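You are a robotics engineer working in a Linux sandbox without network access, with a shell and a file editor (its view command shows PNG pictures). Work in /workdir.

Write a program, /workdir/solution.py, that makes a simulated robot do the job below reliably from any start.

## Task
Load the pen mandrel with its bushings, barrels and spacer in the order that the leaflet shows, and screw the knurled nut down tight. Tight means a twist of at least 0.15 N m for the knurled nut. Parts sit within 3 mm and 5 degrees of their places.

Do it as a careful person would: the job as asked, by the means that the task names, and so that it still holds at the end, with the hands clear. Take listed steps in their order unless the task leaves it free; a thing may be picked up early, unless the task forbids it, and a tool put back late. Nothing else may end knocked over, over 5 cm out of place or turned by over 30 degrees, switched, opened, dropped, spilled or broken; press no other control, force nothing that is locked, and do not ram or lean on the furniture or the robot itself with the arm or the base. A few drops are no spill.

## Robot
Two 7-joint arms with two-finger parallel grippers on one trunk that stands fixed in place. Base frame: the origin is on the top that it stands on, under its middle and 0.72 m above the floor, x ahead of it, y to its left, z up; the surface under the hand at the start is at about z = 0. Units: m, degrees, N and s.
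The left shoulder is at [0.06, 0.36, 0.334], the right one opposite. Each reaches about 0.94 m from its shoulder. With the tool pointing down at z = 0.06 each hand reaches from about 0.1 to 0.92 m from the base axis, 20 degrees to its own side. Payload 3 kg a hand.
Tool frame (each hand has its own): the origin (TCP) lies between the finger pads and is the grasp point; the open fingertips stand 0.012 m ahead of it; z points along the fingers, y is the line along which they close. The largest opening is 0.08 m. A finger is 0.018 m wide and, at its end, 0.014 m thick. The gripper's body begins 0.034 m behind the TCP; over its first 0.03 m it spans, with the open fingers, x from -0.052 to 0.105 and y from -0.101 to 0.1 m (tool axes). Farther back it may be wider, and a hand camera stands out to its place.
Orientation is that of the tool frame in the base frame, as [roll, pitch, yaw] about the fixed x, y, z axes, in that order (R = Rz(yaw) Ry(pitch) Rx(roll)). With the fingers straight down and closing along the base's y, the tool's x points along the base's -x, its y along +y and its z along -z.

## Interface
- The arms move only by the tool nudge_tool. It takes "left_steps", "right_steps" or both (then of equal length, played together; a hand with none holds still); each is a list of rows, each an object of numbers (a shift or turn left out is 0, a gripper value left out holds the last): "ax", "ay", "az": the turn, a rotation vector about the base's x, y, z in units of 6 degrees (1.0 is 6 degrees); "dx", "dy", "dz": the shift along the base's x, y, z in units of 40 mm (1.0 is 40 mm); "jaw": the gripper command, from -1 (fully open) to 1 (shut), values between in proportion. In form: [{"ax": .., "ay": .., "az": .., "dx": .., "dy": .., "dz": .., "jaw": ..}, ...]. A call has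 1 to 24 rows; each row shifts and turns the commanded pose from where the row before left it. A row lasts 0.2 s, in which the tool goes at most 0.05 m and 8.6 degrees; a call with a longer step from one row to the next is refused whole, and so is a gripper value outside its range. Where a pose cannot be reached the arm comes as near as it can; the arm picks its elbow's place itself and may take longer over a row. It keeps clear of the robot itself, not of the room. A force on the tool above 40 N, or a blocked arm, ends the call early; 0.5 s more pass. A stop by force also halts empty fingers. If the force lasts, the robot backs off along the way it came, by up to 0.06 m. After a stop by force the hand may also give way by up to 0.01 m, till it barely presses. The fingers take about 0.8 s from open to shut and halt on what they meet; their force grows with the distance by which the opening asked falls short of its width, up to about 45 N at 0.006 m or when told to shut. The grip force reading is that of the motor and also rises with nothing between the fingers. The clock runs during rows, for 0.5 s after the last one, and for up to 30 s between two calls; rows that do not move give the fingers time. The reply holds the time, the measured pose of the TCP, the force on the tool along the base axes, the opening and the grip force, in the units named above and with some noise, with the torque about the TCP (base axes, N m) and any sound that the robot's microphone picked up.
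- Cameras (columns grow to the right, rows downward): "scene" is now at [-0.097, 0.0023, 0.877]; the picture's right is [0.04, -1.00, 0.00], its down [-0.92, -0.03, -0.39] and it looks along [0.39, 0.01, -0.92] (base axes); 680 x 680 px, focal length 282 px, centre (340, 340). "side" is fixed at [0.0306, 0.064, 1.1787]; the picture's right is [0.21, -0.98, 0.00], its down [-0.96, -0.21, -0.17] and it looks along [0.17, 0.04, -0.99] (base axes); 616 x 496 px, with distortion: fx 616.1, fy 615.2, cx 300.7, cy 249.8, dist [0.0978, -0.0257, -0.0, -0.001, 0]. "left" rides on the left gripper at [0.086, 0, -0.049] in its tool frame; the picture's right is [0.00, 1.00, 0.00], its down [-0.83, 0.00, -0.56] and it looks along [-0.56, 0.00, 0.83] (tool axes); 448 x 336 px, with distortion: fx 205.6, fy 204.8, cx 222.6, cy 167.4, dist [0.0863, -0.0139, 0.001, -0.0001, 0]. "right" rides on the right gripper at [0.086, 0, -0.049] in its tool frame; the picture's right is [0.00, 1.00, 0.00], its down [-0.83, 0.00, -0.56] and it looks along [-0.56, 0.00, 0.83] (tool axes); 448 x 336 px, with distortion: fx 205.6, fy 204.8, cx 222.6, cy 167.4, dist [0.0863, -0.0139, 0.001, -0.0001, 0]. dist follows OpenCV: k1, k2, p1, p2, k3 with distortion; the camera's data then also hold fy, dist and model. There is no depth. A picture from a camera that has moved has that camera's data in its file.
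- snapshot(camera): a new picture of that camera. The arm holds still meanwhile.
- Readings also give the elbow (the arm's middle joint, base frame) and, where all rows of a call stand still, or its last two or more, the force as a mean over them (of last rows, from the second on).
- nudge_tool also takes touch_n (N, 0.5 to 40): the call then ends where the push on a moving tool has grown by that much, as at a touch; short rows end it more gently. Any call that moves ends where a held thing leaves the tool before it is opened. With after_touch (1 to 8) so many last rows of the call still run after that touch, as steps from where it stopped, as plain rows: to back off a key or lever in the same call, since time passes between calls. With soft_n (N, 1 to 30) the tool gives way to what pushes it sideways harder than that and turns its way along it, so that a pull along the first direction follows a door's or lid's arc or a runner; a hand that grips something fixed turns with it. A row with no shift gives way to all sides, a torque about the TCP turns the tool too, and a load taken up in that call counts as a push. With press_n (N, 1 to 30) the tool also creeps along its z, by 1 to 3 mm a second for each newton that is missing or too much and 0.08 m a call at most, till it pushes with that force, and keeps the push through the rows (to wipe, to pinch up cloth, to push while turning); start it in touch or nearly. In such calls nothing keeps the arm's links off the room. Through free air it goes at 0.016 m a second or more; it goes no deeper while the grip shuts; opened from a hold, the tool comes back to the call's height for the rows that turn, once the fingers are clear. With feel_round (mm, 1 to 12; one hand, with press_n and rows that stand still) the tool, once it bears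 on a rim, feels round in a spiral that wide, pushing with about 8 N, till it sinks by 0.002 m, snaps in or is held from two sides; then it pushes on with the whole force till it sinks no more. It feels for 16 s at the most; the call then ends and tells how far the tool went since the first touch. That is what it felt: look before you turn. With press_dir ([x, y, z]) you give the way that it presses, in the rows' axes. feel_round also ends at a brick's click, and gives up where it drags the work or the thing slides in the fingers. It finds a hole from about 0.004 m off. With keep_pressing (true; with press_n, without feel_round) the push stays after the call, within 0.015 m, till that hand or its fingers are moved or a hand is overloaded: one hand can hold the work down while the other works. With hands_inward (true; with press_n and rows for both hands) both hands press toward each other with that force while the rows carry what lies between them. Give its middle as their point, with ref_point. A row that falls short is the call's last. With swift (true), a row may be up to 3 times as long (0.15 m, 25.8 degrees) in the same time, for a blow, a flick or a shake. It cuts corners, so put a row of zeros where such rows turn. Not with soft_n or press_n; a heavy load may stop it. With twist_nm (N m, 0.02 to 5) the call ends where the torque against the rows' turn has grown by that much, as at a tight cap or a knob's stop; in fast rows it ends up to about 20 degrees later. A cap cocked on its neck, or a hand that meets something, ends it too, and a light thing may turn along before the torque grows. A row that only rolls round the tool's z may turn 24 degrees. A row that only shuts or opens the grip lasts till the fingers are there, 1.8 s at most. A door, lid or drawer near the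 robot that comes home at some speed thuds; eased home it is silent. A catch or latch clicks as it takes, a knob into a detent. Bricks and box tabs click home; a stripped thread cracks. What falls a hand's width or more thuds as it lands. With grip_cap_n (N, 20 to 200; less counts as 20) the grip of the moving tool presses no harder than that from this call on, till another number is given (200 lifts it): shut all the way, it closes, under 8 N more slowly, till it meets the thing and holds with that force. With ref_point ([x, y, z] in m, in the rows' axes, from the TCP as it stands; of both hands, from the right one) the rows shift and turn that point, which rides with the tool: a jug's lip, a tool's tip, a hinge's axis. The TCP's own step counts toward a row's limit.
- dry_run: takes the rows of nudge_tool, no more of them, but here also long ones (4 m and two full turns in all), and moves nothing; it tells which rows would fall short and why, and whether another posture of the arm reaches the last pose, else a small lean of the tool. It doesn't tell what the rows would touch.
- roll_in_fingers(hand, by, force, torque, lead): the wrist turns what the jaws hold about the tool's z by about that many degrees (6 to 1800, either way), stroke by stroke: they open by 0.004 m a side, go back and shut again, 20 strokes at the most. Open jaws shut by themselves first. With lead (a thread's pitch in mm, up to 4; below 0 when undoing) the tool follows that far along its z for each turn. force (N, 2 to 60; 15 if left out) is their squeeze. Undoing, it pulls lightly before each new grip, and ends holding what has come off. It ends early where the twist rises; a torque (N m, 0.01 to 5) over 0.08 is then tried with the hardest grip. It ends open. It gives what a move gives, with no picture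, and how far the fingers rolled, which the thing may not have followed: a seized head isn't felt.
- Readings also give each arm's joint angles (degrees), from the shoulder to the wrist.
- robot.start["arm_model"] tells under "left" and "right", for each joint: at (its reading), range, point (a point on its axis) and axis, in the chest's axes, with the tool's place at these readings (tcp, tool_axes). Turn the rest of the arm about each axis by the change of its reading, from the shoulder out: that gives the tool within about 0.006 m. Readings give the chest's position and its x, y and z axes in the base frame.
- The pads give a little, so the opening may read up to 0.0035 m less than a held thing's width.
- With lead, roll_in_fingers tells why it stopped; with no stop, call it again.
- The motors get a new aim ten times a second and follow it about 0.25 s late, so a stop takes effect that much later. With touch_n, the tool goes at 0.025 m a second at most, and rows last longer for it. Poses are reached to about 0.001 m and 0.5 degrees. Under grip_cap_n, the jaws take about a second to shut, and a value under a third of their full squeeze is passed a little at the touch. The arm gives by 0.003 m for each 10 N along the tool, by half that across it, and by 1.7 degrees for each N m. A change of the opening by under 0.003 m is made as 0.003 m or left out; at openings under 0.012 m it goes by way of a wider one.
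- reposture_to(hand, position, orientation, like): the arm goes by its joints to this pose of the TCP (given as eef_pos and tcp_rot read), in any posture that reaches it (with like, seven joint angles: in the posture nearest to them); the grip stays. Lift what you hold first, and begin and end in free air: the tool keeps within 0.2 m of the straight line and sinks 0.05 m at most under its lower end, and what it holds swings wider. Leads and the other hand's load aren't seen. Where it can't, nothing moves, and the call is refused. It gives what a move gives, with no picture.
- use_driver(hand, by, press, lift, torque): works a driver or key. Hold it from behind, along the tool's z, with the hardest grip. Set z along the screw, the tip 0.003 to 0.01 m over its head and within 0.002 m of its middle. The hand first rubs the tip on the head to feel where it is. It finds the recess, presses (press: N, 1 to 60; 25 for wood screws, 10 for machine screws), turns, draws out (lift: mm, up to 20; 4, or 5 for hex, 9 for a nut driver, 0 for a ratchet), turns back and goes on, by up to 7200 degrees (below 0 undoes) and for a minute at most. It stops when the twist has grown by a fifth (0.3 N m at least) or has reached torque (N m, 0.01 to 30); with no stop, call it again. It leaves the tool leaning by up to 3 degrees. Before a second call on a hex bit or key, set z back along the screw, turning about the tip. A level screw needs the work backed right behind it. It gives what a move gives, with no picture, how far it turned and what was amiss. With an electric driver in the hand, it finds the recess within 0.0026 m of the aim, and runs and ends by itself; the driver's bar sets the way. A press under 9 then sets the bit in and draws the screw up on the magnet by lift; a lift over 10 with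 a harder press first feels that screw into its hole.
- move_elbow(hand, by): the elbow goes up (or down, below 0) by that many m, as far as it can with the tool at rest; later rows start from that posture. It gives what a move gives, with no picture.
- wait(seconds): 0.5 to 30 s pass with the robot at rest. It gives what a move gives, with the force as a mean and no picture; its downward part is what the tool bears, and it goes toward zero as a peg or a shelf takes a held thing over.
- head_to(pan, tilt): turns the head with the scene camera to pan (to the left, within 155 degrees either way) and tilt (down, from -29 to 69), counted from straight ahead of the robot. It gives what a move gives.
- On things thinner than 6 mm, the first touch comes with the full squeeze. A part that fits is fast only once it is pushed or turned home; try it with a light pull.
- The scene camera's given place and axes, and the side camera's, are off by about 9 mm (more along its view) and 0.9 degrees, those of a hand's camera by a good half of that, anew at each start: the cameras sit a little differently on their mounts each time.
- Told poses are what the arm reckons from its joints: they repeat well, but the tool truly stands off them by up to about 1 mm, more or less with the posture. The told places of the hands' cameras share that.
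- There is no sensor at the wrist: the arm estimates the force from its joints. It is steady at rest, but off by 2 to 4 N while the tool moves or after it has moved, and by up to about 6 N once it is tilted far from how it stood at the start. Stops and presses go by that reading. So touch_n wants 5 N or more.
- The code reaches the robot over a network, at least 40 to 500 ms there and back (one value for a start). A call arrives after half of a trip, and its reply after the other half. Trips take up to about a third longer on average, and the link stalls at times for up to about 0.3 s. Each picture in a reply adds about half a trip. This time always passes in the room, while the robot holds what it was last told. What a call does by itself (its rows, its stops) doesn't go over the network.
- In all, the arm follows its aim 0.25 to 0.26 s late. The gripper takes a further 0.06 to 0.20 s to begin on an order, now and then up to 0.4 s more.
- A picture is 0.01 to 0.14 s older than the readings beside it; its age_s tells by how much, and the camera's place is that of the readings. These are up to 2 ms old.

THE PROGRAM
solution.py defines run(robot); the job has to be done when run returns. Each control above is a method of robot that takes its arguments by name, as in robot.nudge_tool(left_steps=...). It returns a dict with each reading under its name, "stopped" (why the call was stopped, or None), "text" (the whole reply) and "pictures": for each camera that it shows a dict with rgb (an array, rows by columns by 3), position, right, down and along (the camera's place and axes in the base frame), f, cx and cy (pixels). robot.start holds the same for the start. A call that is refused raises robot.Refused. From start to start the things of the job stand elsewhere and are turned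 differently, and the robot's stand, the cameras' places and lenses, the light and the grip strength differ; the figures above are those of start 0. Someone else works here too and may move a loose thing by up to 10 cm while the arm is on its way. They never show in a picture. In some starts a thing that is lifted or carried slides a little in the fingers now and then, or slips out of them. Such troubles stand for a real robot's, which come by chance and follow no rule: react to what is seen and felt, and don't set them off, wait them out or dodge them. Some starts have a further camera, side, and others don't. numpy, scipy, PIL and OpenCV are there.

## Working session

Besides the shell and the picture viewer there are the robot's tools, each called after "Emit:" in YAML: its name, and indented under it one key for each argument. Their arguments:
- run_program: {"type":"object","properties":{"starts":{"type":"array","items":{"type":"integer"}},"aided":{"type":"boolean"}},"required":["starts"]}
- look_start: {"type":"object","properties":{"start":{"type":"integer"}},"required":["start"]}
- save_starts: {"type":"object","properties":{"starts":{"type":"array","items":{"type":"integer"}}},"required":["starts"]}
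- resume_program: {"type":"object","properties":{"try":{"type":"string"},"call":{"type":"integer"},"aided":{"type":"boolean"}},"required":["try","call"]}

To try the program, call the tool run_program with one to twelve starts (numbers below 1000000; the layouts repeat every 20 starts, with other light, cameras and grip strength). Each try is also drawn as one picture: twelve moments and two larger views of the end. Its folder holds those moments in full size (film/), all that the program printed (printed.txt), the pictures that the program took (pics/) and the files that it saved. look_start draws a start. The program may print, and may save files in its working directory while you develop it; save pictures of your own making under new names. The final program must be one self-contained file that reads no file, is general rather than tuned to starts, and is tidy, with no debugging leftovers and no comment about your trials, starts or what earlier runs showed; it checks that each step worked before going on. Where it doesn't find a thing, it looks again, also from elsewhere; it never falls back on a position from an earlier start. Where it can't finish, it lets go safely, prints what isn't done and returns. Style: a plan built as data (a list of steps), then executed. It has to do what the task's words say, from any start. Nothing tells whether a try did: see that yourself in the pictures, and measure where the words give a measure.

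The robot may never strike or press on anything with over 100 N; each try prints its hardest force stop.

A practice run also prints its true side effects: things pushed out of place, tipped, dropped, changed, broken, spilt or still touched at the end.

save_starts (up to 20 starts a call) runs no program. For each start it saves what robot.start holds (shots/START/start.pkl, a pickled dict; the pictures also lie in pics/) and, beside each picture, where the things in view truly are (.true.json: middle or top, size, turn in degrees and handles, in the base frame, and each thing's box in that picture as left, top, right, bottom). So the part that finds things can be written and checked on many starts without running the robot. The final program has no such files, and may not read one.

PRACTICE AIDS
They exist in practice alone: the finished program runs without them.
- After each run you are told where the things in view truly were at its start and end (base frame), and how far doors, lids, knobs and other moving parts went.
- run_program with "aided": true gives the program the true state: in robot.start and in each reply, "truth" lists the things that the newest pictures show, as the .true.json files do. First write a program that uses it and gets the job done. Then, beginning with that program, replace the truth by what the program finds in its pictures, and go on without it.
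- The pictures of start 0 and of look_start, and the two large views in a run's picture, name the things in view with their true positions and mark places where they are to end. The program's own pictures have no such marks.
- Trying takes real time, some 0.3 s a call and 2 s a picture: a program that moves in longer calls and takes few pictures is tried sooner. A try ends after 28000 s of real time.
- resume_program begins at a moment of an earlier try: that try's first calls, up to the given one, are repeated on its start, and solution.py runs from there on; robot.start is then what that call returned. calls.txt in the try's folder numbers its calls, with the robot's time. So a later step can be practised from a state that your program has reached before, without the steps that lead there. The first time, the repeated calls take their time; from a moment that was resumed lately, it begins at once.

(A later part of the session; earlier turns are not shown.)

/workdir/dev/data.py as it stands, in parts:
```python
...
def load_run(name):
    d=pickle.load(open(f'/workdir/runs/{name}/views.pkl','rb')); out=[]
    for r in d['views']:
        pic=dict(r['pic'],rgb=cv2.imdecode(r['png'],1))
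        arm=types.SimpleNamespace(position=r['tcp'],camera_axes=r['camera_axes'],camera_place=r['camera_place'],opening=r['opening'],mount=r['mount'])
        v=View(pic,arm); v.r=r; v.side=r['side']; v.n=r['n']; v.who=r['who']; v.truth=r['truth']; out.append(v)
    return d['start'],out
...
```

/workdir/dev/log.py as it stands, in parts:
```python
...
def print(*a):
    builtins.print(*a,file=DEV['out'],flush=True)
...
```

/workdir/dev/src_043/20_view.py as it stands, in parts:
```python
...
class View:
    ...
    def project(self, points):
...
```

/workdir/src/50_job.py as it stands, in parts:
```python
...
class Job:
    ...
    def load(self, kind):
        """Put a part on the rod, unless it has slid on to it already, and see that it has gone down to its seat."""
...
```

View /tmp/m.png

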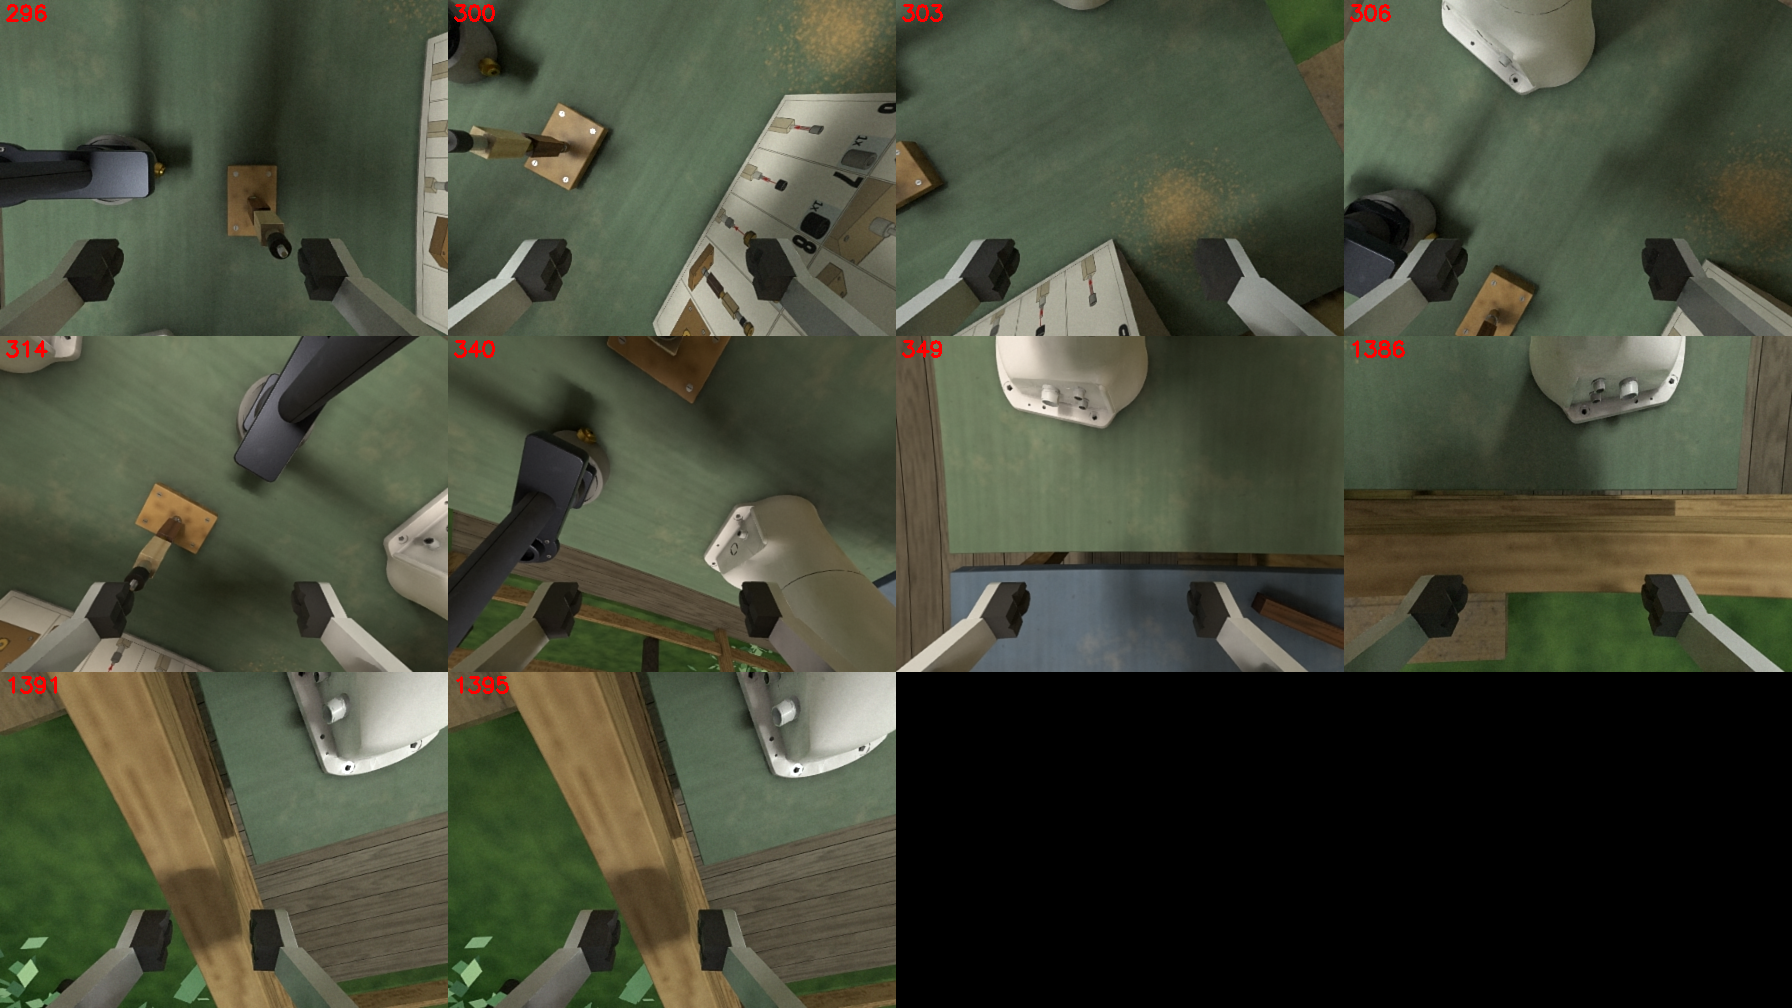

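View /workdir/runs/047_start135/film/11_3330s.png

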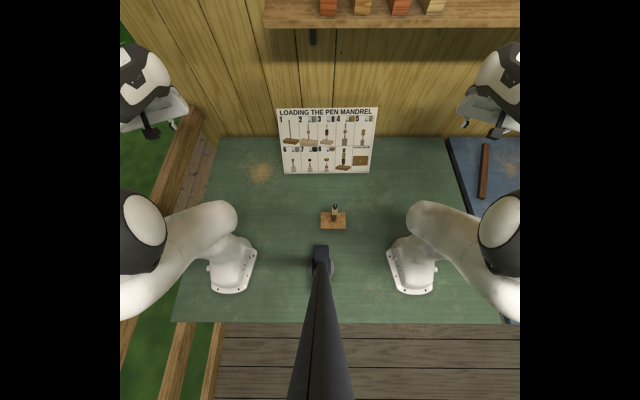

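```bash
cd /workdir && ls shots | tr '\n' ' ' && python - <<'E'
import cv2,numpy as np,glob,json,os
ims=[]
for s in range(20):
    f=glob.glob(f'shots/{s}/pics/*scene*.png')
    im=cv2.imread(f[0]); j=json.load(open(f[0][:-4]+'.json'))
    if s==0: print(j)
    P=np.array(j['position']);A=np.array([j['right'],j['down'],j['along']]).T
    xs,ys=np.meshgrid(np.linspace(0.8,-0.4,200),np.linspace(1.0,-1.0,334),indexing='ij')
    L=(np.dstack([xs,ys,0*xs])-P)@A; u=L[...,0]/L[...,2]*j['f']+j['cx']; v=L[...,1]/L[...,2]*j['f']+j['cy']
    o=cv2.remap(im,u.astype('f'),v.astype('f'),cv2.INTER_LINEAR)
    for y in (-.75,-.55,.55,.75): 
        c=int((1-y)/2*333); o[::4,c]=(0,0,255)
    cv2.putText(o,str(s),(5,20),0,.7,(0,255,255),2); ims.append(o)
cv2.imwrite('/tmp/m.png',np.vstack([np.hstack(ims[i:i+5]) for i in range(0,20,5)]))
E
```

```text
0 1 10 11 12 13 14 15 16 17 18 19 2 20 21 22 23 24 25 26 27 28 29 3 30 31 32 33 34 35 36 37 38 39 4 5 6 7 8 9 {'position': [-0.097, 0.0023, 0.877], 'right': [0.0356, -0.9994, 0.0], 'down': [-0.9205, -0.0328, -0.3893], 'along': [0.389, 0.0139, -0.9211], 'f': 282.4, 'cx': 340.0, 'cy': 340.0, 'age_s': 0.024}
```

```bash
cd /workdir && python - <<'E'
import pickle,glob,numpy as np,re
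names=['steel','walnut','brass','maple','spacer','knurled']
tot=0;far=[];slips=0;runs=0
for f in sorted(glob.glob('runs/*/views.pkl')):
    try: d=pickle.load(open(f,'rb'))
    except Exception as e: continue
    runs+=1; seen=set()
    for v in d['views']:
        for t in v['truth'] or []:
            if any(n in t['name'] for n in ('bushing','barrel','spacer','knurled')):
                c=np.array(t['centre'])
                key=(t['name'],tuple((c[:2]*50).round()))
                if key in seen: continue
                seen.add(key)
                if c[2]<0.06 and (abs(c[1])>0.45 or c[0]>0.48 or c[0]<0.09 or c[2]<0 or (c[2]>0.022 and t['tilt']>45 and v['held'] is None and np.linalg.norm(c[:2]-v['foot'][:2])<.08)): print(f.split('/')[1],v['n'],t['name'][:22],c,t['tilt'])
print(runs)
E
```

```text
009_start11 71 steel bushing [0.673 0.021 0.006] 90
009_start13 13 steel bushing [0.262 0.457 0.007] 0
011_start1 520 short maple barrel [0.483 0.253 0.055] 170
011_start1 524 short maple barrel [0.481 0.245 0.021] 180
011_start1 842 short maple barrel [0.549 0.275 0.021] 0
015_start13 10 steel bushing [0.262 0.457 0.007] 0
034_start5 10 long walnut barrel [ 0.071 -0.074  0.027] 0
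037_start10 10 mandrel spacer [0.055 0.097 0.006] 0
037_start13 10 steel bushing [0.262 0.457 0.007] 0
037_start18 503 steel bushing [0.523 0.29  0.006] 90
037_start5 10 long walnut barrel [ 0.071 -0.074  0.027] 0
039_start45 10 long walnut barrel [ 0.071 -0.074  0.027] 0
039_start50 10 mandrel spacer [0.055 0.097 0.006] 0
039_start54 249 knurled nut [ 0.088 -0.105  0.007] 0
039_start65 10 long walnut barrel [ 0.071 -0.074  0.027] 0
042_start73 11 steel bushing [0.262 0.457 0.007] 0
042_start85 10 long walnut barrel [ 0.071 -0.074  0.027] 0
046_start105 10 long walnut barrel [ 0.071 -0.074  0.027] 0
046_start110 10 mandrel spacer [0.055 0.097 0.006] 0
046_start113 10 steel bushing [0.262 0.457 0.007] 0
047_start125 10 long walnut barrel [ 0.071 -0.074  0.027] 0
047_start135 293 knurled nut [ 0.055 -0.003  0.012] 90
106
```

View /tmp/m.png

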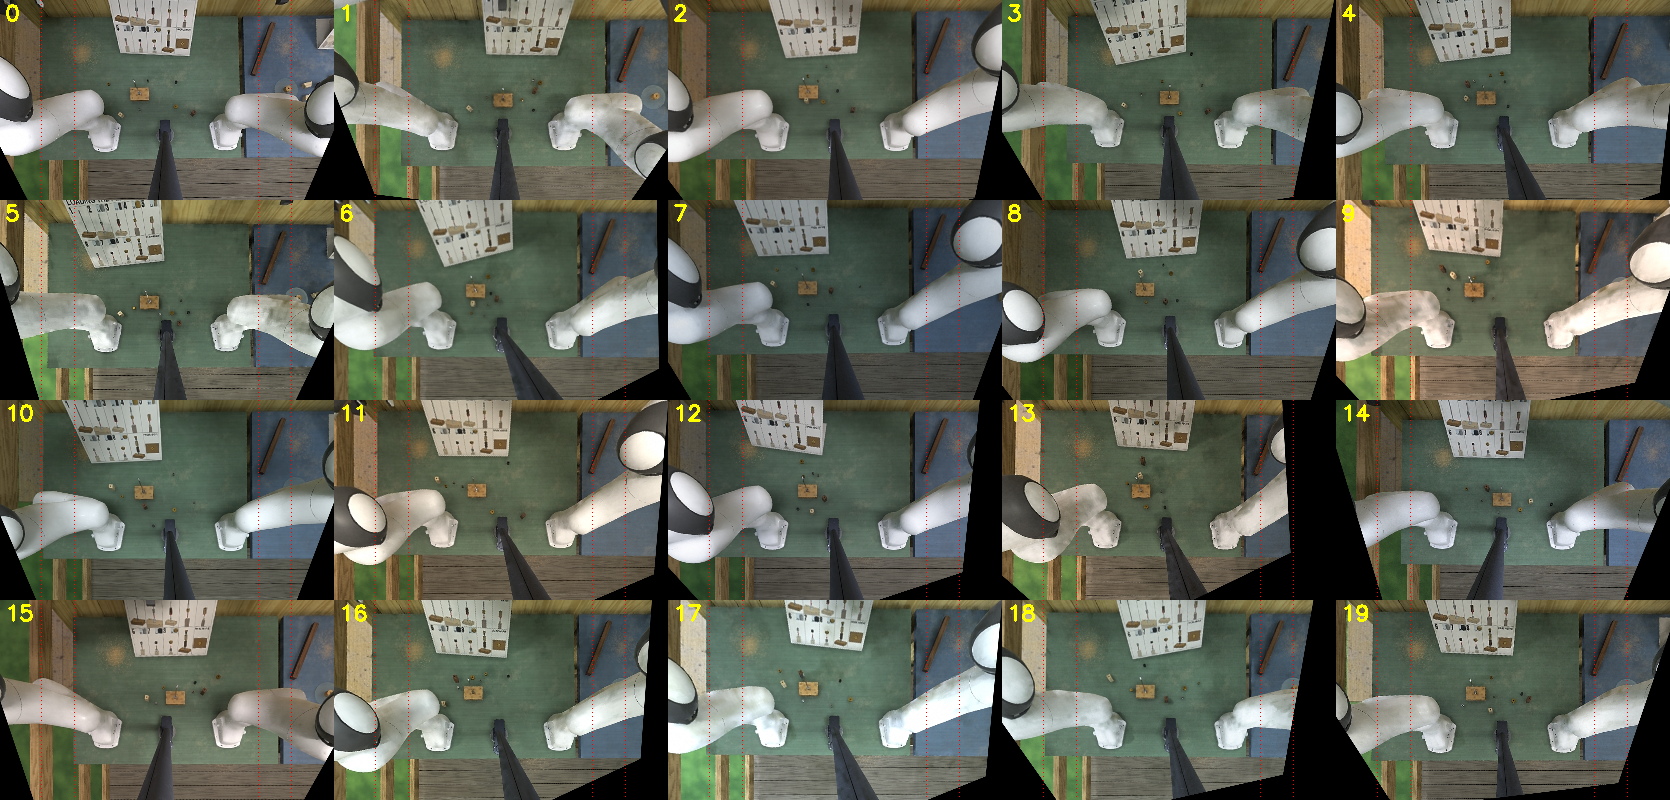

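```bash
cd /workdir && cat dev/ed.py && cat > dev/t60.py <<'E'
from data import *
st,V=load_run('047_start135')
ims=[]
for n in (1386,1391,578,591,413):
    v=[x for x in V if x.n==n][0]
    im=v.rgb.astype(np.uint8)[:,:,::-1].copy(); im=cv2.resize(im,None,fx=1.4,fy=1.4)
    for y,z,c in ((0.55,0,(255,255,0)),(0.55,0.215,(0,0,255)),(0.60,0.215,(0,255,255)),(0.70,0.215,(255,0,255))):
        p=np.c_[np.linspace(-.4,.8,300),np.full(300,y),np.full(300,z)]
        for q in v.project(p)*1.4:
            if np.all(np.abs(q)<2000): cv2.circle(im,tuple(int(a) for a in q),1,c,-1)
    ims.append(im)
ims.append(ims[0]*0)
cv2.imwrite('/tmp/m.png',np.vstack([np.hstack(ims[:3]),np.hstack(ims[3:])]))
E
cd dev && python t60.py; cd ..; python - <<'E'
import pickle,glob,numpy as np,re
for f in sorted(glob.glob('runs/*/views.pkl')):
    try: d=pickle.load(open(f,'rb'))
    except Exception as e: continue
    seen=set()
    for v in d['views']:
        if v.get('foot') is None: continue
        for t in v['truth'] or []:
            if any(n in t['name'] for n in ('bushing','barrel','spacer','knurled')):
                c=np.array(t['centre']); r=np.linalg.norm(c[:2]-v['foot'][:2])
                key=(t['name'],tuple((c[:2]*50).round()))
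                if key in seen: continue
                if 0.008<r<0.07 and c[2]<0.05 and np.linalg.norm(c-v['tcp'])>.04: seen.add(key); print(f.split('/')[1],v['n'],t['name'][:22],c,t['tilt'],round(r,3))
E
grep -h "PARTS.* OFF" runs/04[2-7]*/log.txt | grep -v "knurled" | head -30; grep -l "PARTS.* OFF" runs/04[2-7]*/log.txt
```

```text
def sub(f,a,b):
    f={'h':'src/00_head.py','g':'src/10_geom.py','v':'src/20_view.py','s':'src/25_scene.py','c':'src/27_calib.py','p':'src/30_parts.py','a':'src/40_arm.py','r':'src/45_grasps.py','j':'src/50_job.py'}.get(f,f)
    f='/workdir/'+f; s=open(f).read(); assert s.count(a)==1,(f,s.count(a),a); open(f,'w').write(s.replace(a,b))
def cut(f,a,z,b):
    """replace from the start of a up to (not including) z"""
    f={'h':'src/00_head.py','g':'src/10_geom.py','v':'src/20_view.py','s':'src/25_scene.py','c':'src/27_calib.py','p':'src/30_parts.py','a':'src/40_arm.py','r':'src/45_grasps.py','j':'src/50_job.py'}.get(f,f)
    f='/workdir/'+f; s=open(f).read(); assert s.count(a)==1,(f,s.count(a),a); i=s.index(a); j=s.index(z,i+1) if z else len(s); open(f,'w').write(s[:i]+b+s[j:])
008_start0 12 steel bushing [0.161 0.152 0.007] 0 0.067
009_start2 12 short maple barrel [0.2   0.159 0.021] 0 0.039
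010_start0 9 steel bushing [0.161 0.152 0.007] 0 0.067
011_start0 9 steel bushing [0.161 0.152 0.007] 0 0.067
015_start0 9 steel bushing [0.161 0.152 0.007] 0 0.067
031_start0 9 steel bushing [0.161 0.152 0.007] 0 0.067
031_start3 344 mandrel spacer [ 0.254 -0.036  0.006] 0 0.065
034_start2 11 short maple barrel [0.2   0.159 0.021] 0 0.039
034_start9 11 steel bushing [0.192 0.162 0.007] 0 0.065
037_start9 11 steel bushing [0.192 0.162 0.007] 0 0.065
039_start42 25 short maple barrel [0.2   0.159 0.021] 0 0.051
039_start49 10 steel bushing [0.192 0.162 0.007] 0 0.041
042_start77 11 steel bushing [0.181 0.18  0.007] 0 0.062
042_start89 11 brass bushing [0.325 0.151 0.006] 0 0.065
042_start89 11 steel bushing [0.192 0.162 0.007] 0 0.069
046_start110 219 mandrel spacer [0.215 0.177 0.028] 0 0.044
046_start114 12 steel bushing [0.126 0.022 0.007] 0 0.064
046_start117 11 steel bushing [0.181 0.18  0.007] 0 0.062
      PARTS ['steel [200, 58, 6] lean 90 s 1.10 OFF 3'] missing []
      PARTS ['steel [200, 58, 6] lean 90 s 0.92 OFF 3'] missing []
      PARTS ['steel [200, 58, 6] lean 90 s 0.92 OFF 3'] missing []
      PARTS ['spacer [304, -32, 8] lean 90 s 1.25 OFF 5'] missing []
      PARTS ['maple [131, 265, 20] lean 0 s 1.14 OFF 3'] missing []
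      PARTS ['spacer [158, 154, 8] lean 90 s 1.25 OFF 4'] missing []
      PARTS ['spacer [158, 154, 8] lean 90 s 1.25 OFF 4'] missing []
      PARTS ['spacer [158, 154, 8] lean 90 s 1.25 OFF 4'] missing []
      PARTS ['steel [278, -74, 7] lean 0 s 0.82 OFF 32'] missing []
      PARTS ['spacer [305, -32, 8] lean 90 s 1.20 OFF 5'] missing []
      PARTS ['spacer [307, -31, 8] lean 90 s 1.15 OFF 7'] missing []
      PARTS ['spacer [307, -31, 8] lean 90 s 1.15 OFF 7'] missing []
      PARTS ['spacer [307, -31, 8] lean 90 s 1.15 OFF 7'] missing []
      PARTS ['spacer [307, -31, 8] lean 90 s 1.15 OFF 7'] missing []
      PARTS ['spacer [307, -31, 8] lean 90 s 1.15 OFF 7'] missing []
      PARTS ['spacer [307, -31, 8] lean 90 s 1.15 OFF 7'] missing []
      PARTS ['spacer [307, -31, 8] lean 90 s 1.15 OFF 7'] missing []
      PARTS ['spacer [307, -31, 8] lean 90 s 1.15 OFF 7'] missing []
      PARTS ['steel [180, 233, 6] lean 90 s 1.22 OFF 5'] missing []
      PARTS ['steel [180, 233, 6] lean 90 s 1.22 OFF 5'] missing []
      PARTS ['steel [180, 233, 6] lean 90 s 1.22 OFF 5'] missing []
      PARTS ['steel [180, 233, 6] lean 90 s 1.22 OFF 5'] missing []
      PARTS ['steel [180, 233, 6] lean 90 s 1.22 OFF 5'] missing []
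      PARTS ['steel [180, 233, 6] lean 90 s 1.22 OFF 5'] missing []
      PARTS ['walnut [463, 6, 10] lean 90 s 0.89 OFF 26', 'steel [180, 233, 6] lean 90 s 1.22 OFF 5'] missing []
      PARTS ['walnut [438, 12, 10] lean 90 s 1.13', 'steel [180, 233, 6] lean 90 s 1.22 OFF 5'] missing []
      PARTS ['walnut [438, 12, 10] lean 90 s 1.15', 'steel [180, 233, 6] lean 90 s 1.22 OFF 5'] missing []
      PARTS ['walnut [438, 14, 10] lean 90 s 1.03', 'steel [180, 233, 6] lean 90 s 1.22 OFF 5'] missing []
      PARTS ['walnut [437, 14, 10] lean 90 s 1.11', 'steel [180, 233, 6] lean 90 s 1.22 OFF 5'] missing []
      PARTS ['walnut [438, 13, 10] lean 90 s 1.13', 'steel [180, 233, 6] lean 90 s 1.22 OFF 5'] missing []
runs/042_start75/log.txt
runs/042_start77/log.txt
runs/042_start85/log.txt
runs/046_start107/log.txt
runs/047_start124/log.txt
runs/047_start131/log.txt
runs/047_start135/log.txt
runs/047_start137/log.txt
runs/047_start139/log.txt
```

View /tmp/m.png

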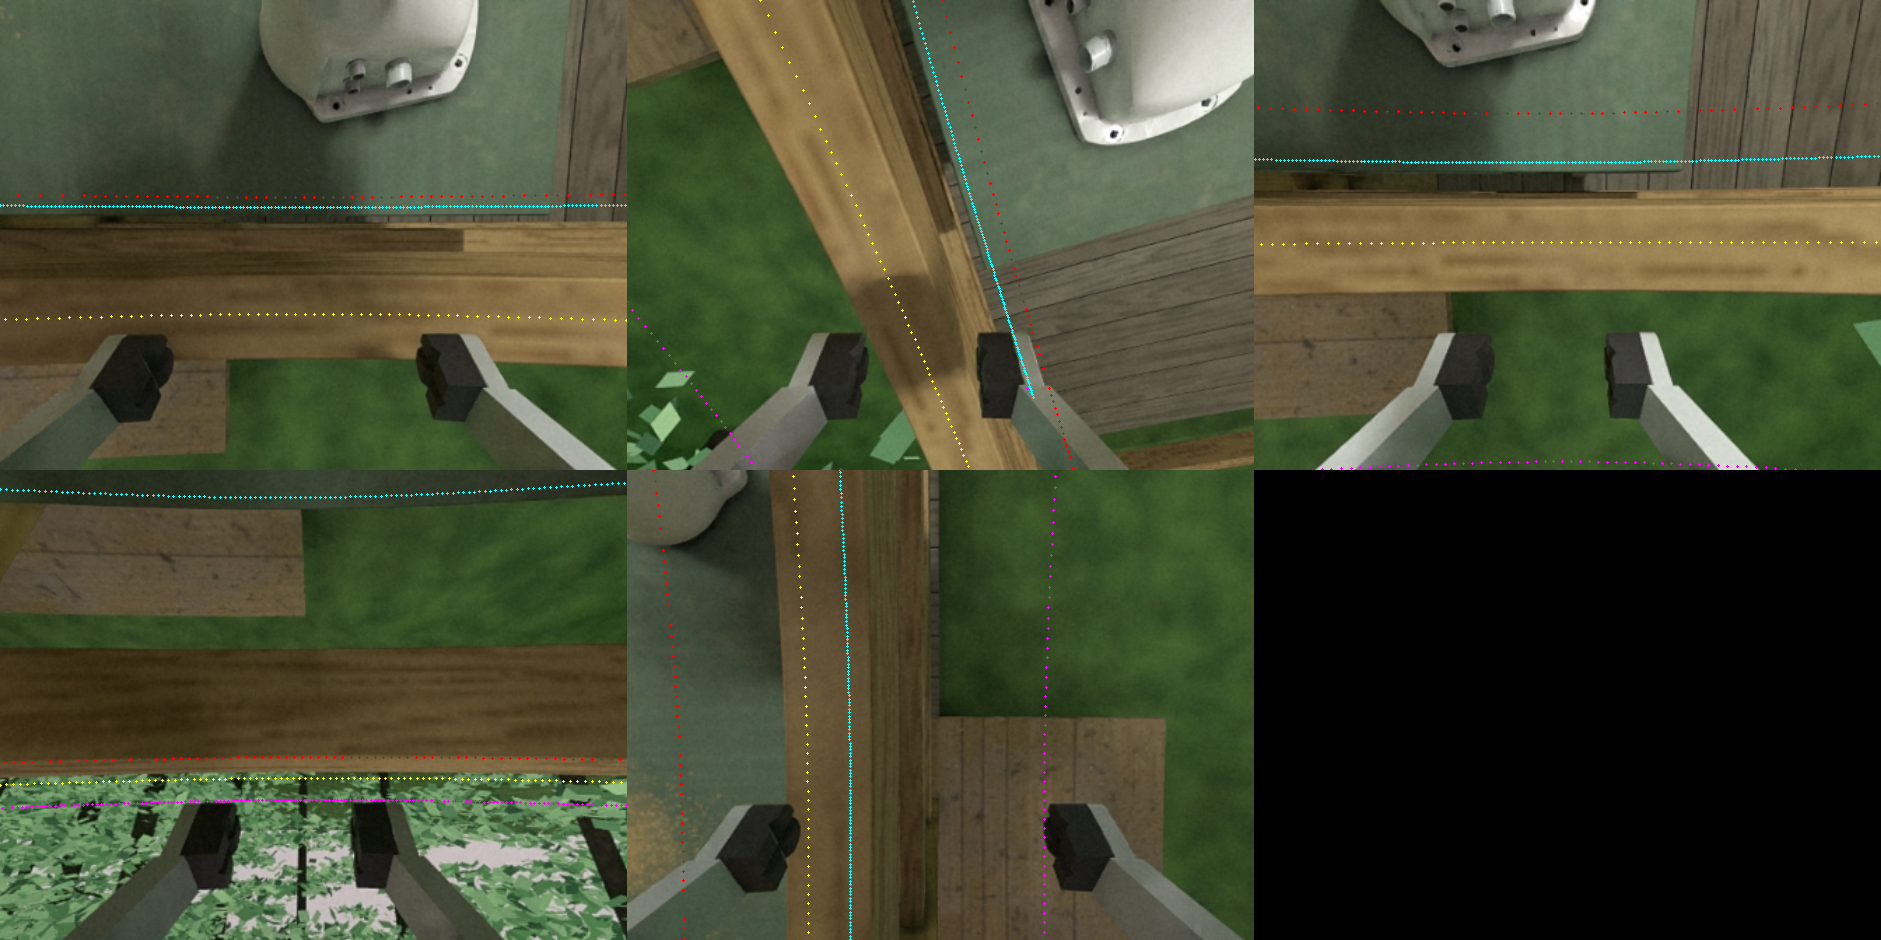

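```bash
cd /workdir && F=1 python dev/sum.py 046_start110 195 250 f | cut -c1-170 | grep -v "plan\|repo" | head -60; for s in 120 121 123 124 125 128 131 134 137 138 139; do echo == $s; python dev/sum.py 047_start$s | grep -v "square_up 81\|PARTS" | cut -c1-170; done
```

```text
  195 nudg r thread_on touch_n=10 [250.1, 149.2, 190.4] [179.8, -19.9, -147.8] F [0.1, -1.5, 0.2] Tz -0.01 w 0.0122 t 471.1
  196 nudg r load touch_n=12 [249.8, 149.3, 171.0] [179.8, -19.9, -147.8] F [0.7, 0.1, 1.1] Tz 0.06 w 0.0122 t 473.1
  197 nudg r let_go [249.8, 149.2, 170.9] [179.8, -19.9, -147.8] F [0.9, 0.0, 1.1] Tz 0.05 w 0.0252 t 474.4
  198 nudg r load [250.2, 149.2, 255.1] [179.8, -19.8, -147.8] F [1.1, 1.0, -1.2] Tz 0.0 w 0.0252 t 476.2
198 right is_on_rod 27 ([0.222, 0.075, 0.211, 69.563, 0.0], gap 44 merit -0) 1.3s
  199 nudg r go [222.2, 74.7, 255.3] [-180.0, -0.1, -110.5] F [0.4, -1.4, -0.3] Tz -0.02 w 0.0252 t 479.3
  200 nudg r is_on_rod [221.9, 74.9, 255.2] [-180.0, -0.1, -110.5] F [0.2, -1.2, -0.6] Tz -0.03 w 0.0799 t 481.1
  201 nudg r is_on_rod [222.0, 74.1, 210.3] [-180.0, -0.1, -110.5] F [-0.2, 0.1, 0.5] Tz 0.1 w 0.0799 t 482.7
201    outline 0.27
  203 nudg r is_on_rod [221.9, 74.4, 255.5] [-180.0, -0.1, -110.5] F [0.5, -0.8, 0.7] Tz -0.03 w 0.0799 t 485.1
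203 STEP load the spacer
203 right best_take 792 ([0.055, 0.097, 0.016, 30.0, 30.0], gap 18 merit -8) 1.4s
  204 nudg r go [110.4, 81.7, 254.8] [-179.8, -30.2, -150.3] F [1.0, -2.6, 0.7] Tz -0.12 w 0.0799 t 488.6
  205 nudg r pick [110.4, 81.8, 254.7] [-179.9, -30.2, -150.2] F [1.1, -2.6, 0.8] Tz -0.12 w 0.0288 t 490.4
  207 nudg r pick [75.4, 90.1, 106.3] [-179.8, -30.2, -150.2] F [0.8, -1.7, 0.2] Tz 0.0 w 0.0288 t 493.6
  209 nudg r pick [63.2, 95.1, 51.5] [-179.8, -30.2, -150.2] F [0.7, -0.8, 0.1] Tz -0.07 w 0.0288 t 496.7
  211 nudg r pick touch_n=12 [55.6, 96.7, 16.5] [-179.8, -30.2, -150.2] F [1.3, -0.8, 0.6] Tz 0.0 w 0.0288 t 501.1
  212 nudg r pick [55.6, 96.7, 16.6] [-179.8, -30.2, -150.2] F [1.3, -0.8, 0.8] Tz 0.0 w 0.016 t 502.5
  213 nudg r pick [111.2, 80.3, 254.4] [-179.8, -30.2, -150.2] F [1.2, -1.0, -0.4] Tz -0.16 w 0.016 t 506.0
213 HELD [0.111, 0.08, 0.245] 168.0 0 off model mm [ 0.7 -0.1 -1. ]
213 right reach_for_rod 49 ([0.25, 0.15, 0.16, -42.996, 30.0], gap 21 merit -8) 1.4s
  215 nudg r go [231.4, 123.9, 255.2] [-179.6, -30.0, 152.6] F [1.6, -0.7, -0.3] Tz -0.04 w 0.0 t 509.7 heard: thud | row 9 SLIP
215 Could not load the spacer: the right hand ...: row 9 SLIP.
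  216 wait r recover [231.5, 123.9, 255.1] [-179.6, -30.0, 152.6] F [1.3, -0.8, -0.3] Tz -0.03 w 0.0 t 512.7
  217 nudg r let_go [231.5, 123.9, 255.1] [-179.6, -30.0, 152.6] F [1.3, -0.8, -0.3] Tz -0.04 w 0.029 t 514.3
  218 nudg r rise [231.5, 123.9, 255.1] [-179.6, -30.0, 152.6] F [1.3, -0.8, -0.3] Tz -0.04 w 0.029 t 515.8
218 PARTS [] missing ['spacer']
218 right is_on_rod 27 ([0.222, 0.075, 0.224, 69.563, 0.0], gap 55 merit -0) 1.3s
  220 nudg r go [221.9, 74.3, 254.7] [-179.7, 0.2, -110.3] F [0.9, -0.7, 0.4] Tz 0.09 w 0.029 t 521.7
  221 nudg r is_on_rod [221.9, 74.3, 254.5] [-179.7, 0.1, -110.4] F [0.8, -0.7, 0.4] Tz 0.08 w 0.0795 t 523.3
  222 nudg r is_on_rod [222.1, 74.7, 224.3] [-179.7, 0.1, -110.4] F [-0.1, -0.3, -1.2] Tz 0.03 w 0.0795 t 524.6
222    outline 0.05
  224 nudg r is_on_rod [221.7, 74.6, 255.0] [-179.7, 0.2, -110.4] F [0.3, -0.7, -1.2] Tz 0.05 w 0.0795 t 526.8
224 right scan 68 ([0.162, 0.023, 0.255, 60.0, 30.0], gap 77 merit 3) 1.6s
  225 nudg r go [162.3, 22.9, 254.9] [-179.8, -30.0, -120.0] F [-0.3, -0.6, 0.2] Tz 0.02 w 0.0795 t 529.6
  226 nudg r scan [162.4, 23.1, 255.0] [-179.8, -30.0, -120.0] F [-0.2, -0.6, 0.2] Tz 0.03 w 0.0795 t 530.8
226 right scan 68 ([0.362, 0.023, 0.255, 60.0, 30.0], gap 78 merit 3) 0.9s
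  228 nudg r go [362.4, 22.2, 255.1] [-179.8, -30.0, -120.0] F [0.4, -0.1, 1.1] Tz 0.06 w 0.0795 t 534.7
  229 nudg r scan [362.2, 22.2, 255.4] [-179.8, -30.0, -120.0] F [0.3, -0.2, 0.9] Tz 0.05 w 0.0795 t 535.9
229 right scan 68 ([0.372, -0.236, 0.255, 30.0, 30.0], gap 47 merit 3) 1.2s
  231 nudg r go [371.7, -236.4, 254.7] [179.9, -30.0, -150.0] F [1.2, -2.0, 1.3] Tz -0.11 w 0.0795 t 540.2
  233 nudg r scan [371.8, -235.9, 254.6] [179.9, -30.1, -149.9] F [0.2, -1.6, 0.7] Tz -0.02 w 0.0795 t 543.1
233 right scan 68 ([0.192, -0.177, 0.255, 60.0, 30.0], gap 61 merit 3) 0.7s
  235 nudg r go [191.7, -177.5, 254.7] [-179.8, -29.9, -120.0] F [0.6, -1.4, 0.2] Tz 0.0 w 0.0795 t 546.7
  236 nudg r scan [191.9, -177.5, 254.6] [-179.9, -29.9, -120.1] F [0.5, -1.4, 0.1] Tz 0.0 w 0.0795 t 547.8
236 PARTS [] missing ['spacer']
236 right best_take 792 ([0.216, 0.179, 0.04, 200.0, 20.0], gap 5 merit -29) 0.5s
236 left best_take 792 ([0.216, 0.179, 0.039, 70.0, 60.0], gap 4 merit -56) 0.7s
236 right best_take 11040 ([0.216, 0.179, 0.039, 97.5, 10.0], gap 4 merit -28) 5.1s
236 left best_take 11040 ([0.217, 0.182, 0.039, 67.5, 60.0], gap 5 merit -55) 14.5s
  238 nudg r go [215.3, 179.0, 255.1] [-179.8, -10.0, -82.5] F [-0.4, -0.6, 1.4] Tz 0.05 w 0.0795 t 566.3
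  240 nudg r pick [215.6, 178.4, 255.3] [-179.8, -10.0, -82.5] F [0.3, 0.4, 1.3] Tz 0.07 w 0.029 t 569.7
  242 nudg r pick touch_n=12 [215.1, 178.5, 128.7] [-179.8, -10.0, -82.5] F [0.5, -0.1, -0.2] Tz 0.02 w 0.029 t 577.0
  244 nudg r pick touch_n=12 [215.0, 178.5, 74.3] [-179.8, -10.0, -82.5] F [0.7, 0.2, 0.3] Tz 0.11 w 0.029 t 581.5
  246 nudg r pick touch_n=12 [215.5, 178.6, 38.5] [-179.8, -10.0, -82.5] F [0.9, -0.3, 0.9] Tz 0.06 w 0.029 t 585.0
  247 nudg r pick [215.4, 178.6, 38.7] [-179.8, -10.0, -82.5] F [0.9, -0.2, 1.2] Tz 0.06 w 0.0151 t 586.6
  248 nudg r pick [216.0, 178.3, 255.2] [-179.8, -10.0, -82.5] F [0.5, -1.8, -0.7] Tz 0.1 w 0.0151 t 589.8
248 HELD [0.216, 0.177, 0.244] -148.0 1 off model mm [ 1.4  0.2 -1.3]
248 right reach_for_rod 49 ([0.25, 0.15, 0.16, 137.004, 10.0], gap 20 merit -6) 0.5s
  250 nudg r go [243.7, 155.4, 255.0] [179.9, -9.9, -43.2] F [0.8, -0.2, 1.1] Tz 0.01 w 0.0151 t 593.4
== 120
397    nut height 0.178
399 The nut is down on the spacer and withstands a twist of 0.16 N m.
414 The mandrel is loaded and the nut is tight.
414 real s 1016
== 121
433    nut height 0.1784
435 The nut is down on the spacer and withstands a twist of 0.17 N m.
438 The mandrel is loaded and the nut is tight.
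438 real s 1164
== 123
207    outline 0.20
260    POSTURE [113.   8. -56. 125.   9.  51.  -8.] [104.   7. -47. 125.   6.  51.  -7.]
269 HELD [0.35, -0.101, 0.249] 95.0 0 off model mm [-1.7  0.5  0.1]
275 HELD [0.202, 0.001, 0.249] 160.0 0 off model mm [-1.6  0.5 -0.4]
290 Could not start the nut on the thread: the nut has not caught the thread.
305    outline 0.05
463    nut height 0.17959999999999998
465 The nut is down on the spacer and withstands a twist of 0.31 N m.
468 The mandrel is loaded and the nut is tight.
468 real s 1171
== 124
73 Could not load the steel bushing: the steel bushing is not as it was last seen.
  143 nudg r pick [327.5, 63.2, 182.0] [179.9, 10.0, -130.1] w 0.0 t 285.9 heard: thud | row 8 SLIP
152 Could not load the brass bushing: the brass bushing is not as it was last seen.
  168 nudg r go [396.7, 65.1, 255.6] [-179.9, -10.3, -46.7] w 0.0 t 356.9 heard: thud | row 11 SLIP
203 HELD [0.199, 0.1, 0.245] -36.0 0 off model mm [0.1 0.4 2.2]
203    SLID [0.0043 0.0031 2.    ]
463    nut height 0.17859999999999998
465 The nut is down on the spacer and withstands a twist of 0.22 N m.
467 The mandrel is loaded and the nut is tight.
467 real s 1266
== 125
25    POSTURE [ 62.  -7.   3. 137.  18.  76.  27.] [ 56.  -7.  10. 137.  18.  76.  27.]
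  106 nudg r pick [328.6, -50.1, 158.9] [180.0, 0.2, -120.0] w 0.0 t 246.7 heard: thud | row 7 SLIP
178    POSTURE [100.   6. -23. 124.   9.  49. -72.] [ 93.   6. -16. 124.   8.  48. -71.]
215 Could not load the short maple barrel: the left hand ...: it fell short.
  338 nudg r pick [136.4, -33.8, 255.0] [180.0, -0.1, -40.0] w 0.0 t 722.8 heard: thud | row 12 SLIP
506    nut height 0.1782
508 The nut is down on the spacer and withstands a twist of 0.20 N m.
510 The mandrel is loaded and the nut is tight.
510 real s 1447
== 128
87    POSTURE [ 67.  -8.   3. 140.   1.  48.  -0.] [ 60.  -8.   9. 140.   1.  48.  -1.]
390    nut height 0.17859999999999998
392 The nut is down on the spacer and withstands a twist of 0.20 N m.
410 The mandrel is loaded and the nut is tight.
410 real s 1236
== 131
56    POSTURE [ 61.  -7.   5. 137.  18.  76.  27.] [ 54.  -7.  11. 137.  18.  76.  26.]
104 Could not load the long walnut barrel: the right hand ...: it fell short.
113    WAY [[  0.0939  -0.1222   0.088  133.152   10.    ]
113  [  0.0965  -0.125    0.045  133.152   10.    ]] [ -4.  -4.  -4.  -5.  -5.  -5.  -5.  -5.  -6.  -6.  -6.  -6.  -7.  -7.  -8.  -8.  -8.  -9.  -9.  -9. -10. -10. -10. -
113 Could not load the long walnut barrel: the right hand's way is not free.
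138    SLID [-6.1186 -0.0161  5.1539]
141 HELD [0.292, 0.151, 0.236] -178.0 0 off model mm [ 8.4 -0.1 -2.7]
  145 nudg r thread_on touch_n=10 [255.2, 150.1, 232.5] [179.7, -49.8, -177.9] w 0.0211 t 360.1 row 10 TOUCH; the commanded pose now lies on the row's line, as far along 
145 HELD [0.248, 0.15, 0.214] -178.0 0 off model mm [ 8.4  0.1 -2.7]
461    nut height 0.1784
463 The nut is down on the spacer and withstands a twist of 0.19 N m.
473 The mandrel is loaded and the nut is tight.
473 real s 1456
== 134
112    outline 0.16
  161 nudg l pick [289.2, 193.4, 183.3] [180.0, -19.9, 139.9] w 0.0 t 349.6 heard: thud | row 9 SLIP
238    outline 0.19
  278 nudg l put_down [371.2, 47.6, 155.6] [179.9, -20.2, 149.8] w 0.0 t 595.2 heard: thud | row 5 SLIP
436    nut height 0.179
438 The nut is down on the spacer and withstands a twist of 0.23 N m.
441 The mandrel is loaded and the nut is tight.
441 real s 1207
== 137
429    nut height 0.17859999999999998
431 The nut is down on the spacer and withstands a twist of 0.16 N m.
448 The mandrel is loaded and the nut is tight.
448 real s 1166
== 138
  236 nudg r thread_on touch_n=10 [249.7, 149.3, 199.0] [-179.9, 0.0, -118.3] w 0.0119 t 496.5 row 7 TOUCH; the commanded pose now lies on the row's line, as far along as
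  242 nudg r thread_on touch_n=10 [250.8, 151.3, 201.6] [-180.0, 0.2, -118.3] w 0.0119 t 508.3 row 7 TOUCH; the commanded pose now lies on the row's line, as far along as
  247 nudg r thread_on touch_n=10 [250.0, 150.5, 200.4] [-180.0, 0.2, -118.3] w 0.0119 t 517.5 row 6 TOUCH; the commanded pose now lies on the row's line, as far along as
259    outline 0.18
445    nut height 0.17859999999999998
447 The nut is down on the spacer and withstands a twist of 0.19 N m.
464 The mandrel is loaded and the nut is tight.
464 real s 1280
== 139
104 HELD [0.214, -0.114, 0.237] -97.0 3 off model mm [-1.8  0.9 -1. ]
  106 nudg r go [233.1, -49.7, 255.1] [-179.9, -20.1, -122.8] w 0.0 t 207.4 heard: thud | row 6 SLIP
113    outline 0.04
119 Could not load the long walnut barrel: the long walnut barrel is not as it was last seen.
155    POSTURE [ 66.  -8.   4. 140.   1.  48.  -1.] [ 60.  -8.  10. 140.   2.  48.  -2.]
  292 nudg r pick [209.8, -68.7, 255.3] [180.0, 0.1, -140.1] w 0.0 t 588.5 heard: thud | row 12 SLIP
450    nut height 0.1792
452 The nut is down on the spacer and withstands a twist of 0.20 N m.
468 The mandrel is loaded and the nut is tight.
468 real s 1163
```

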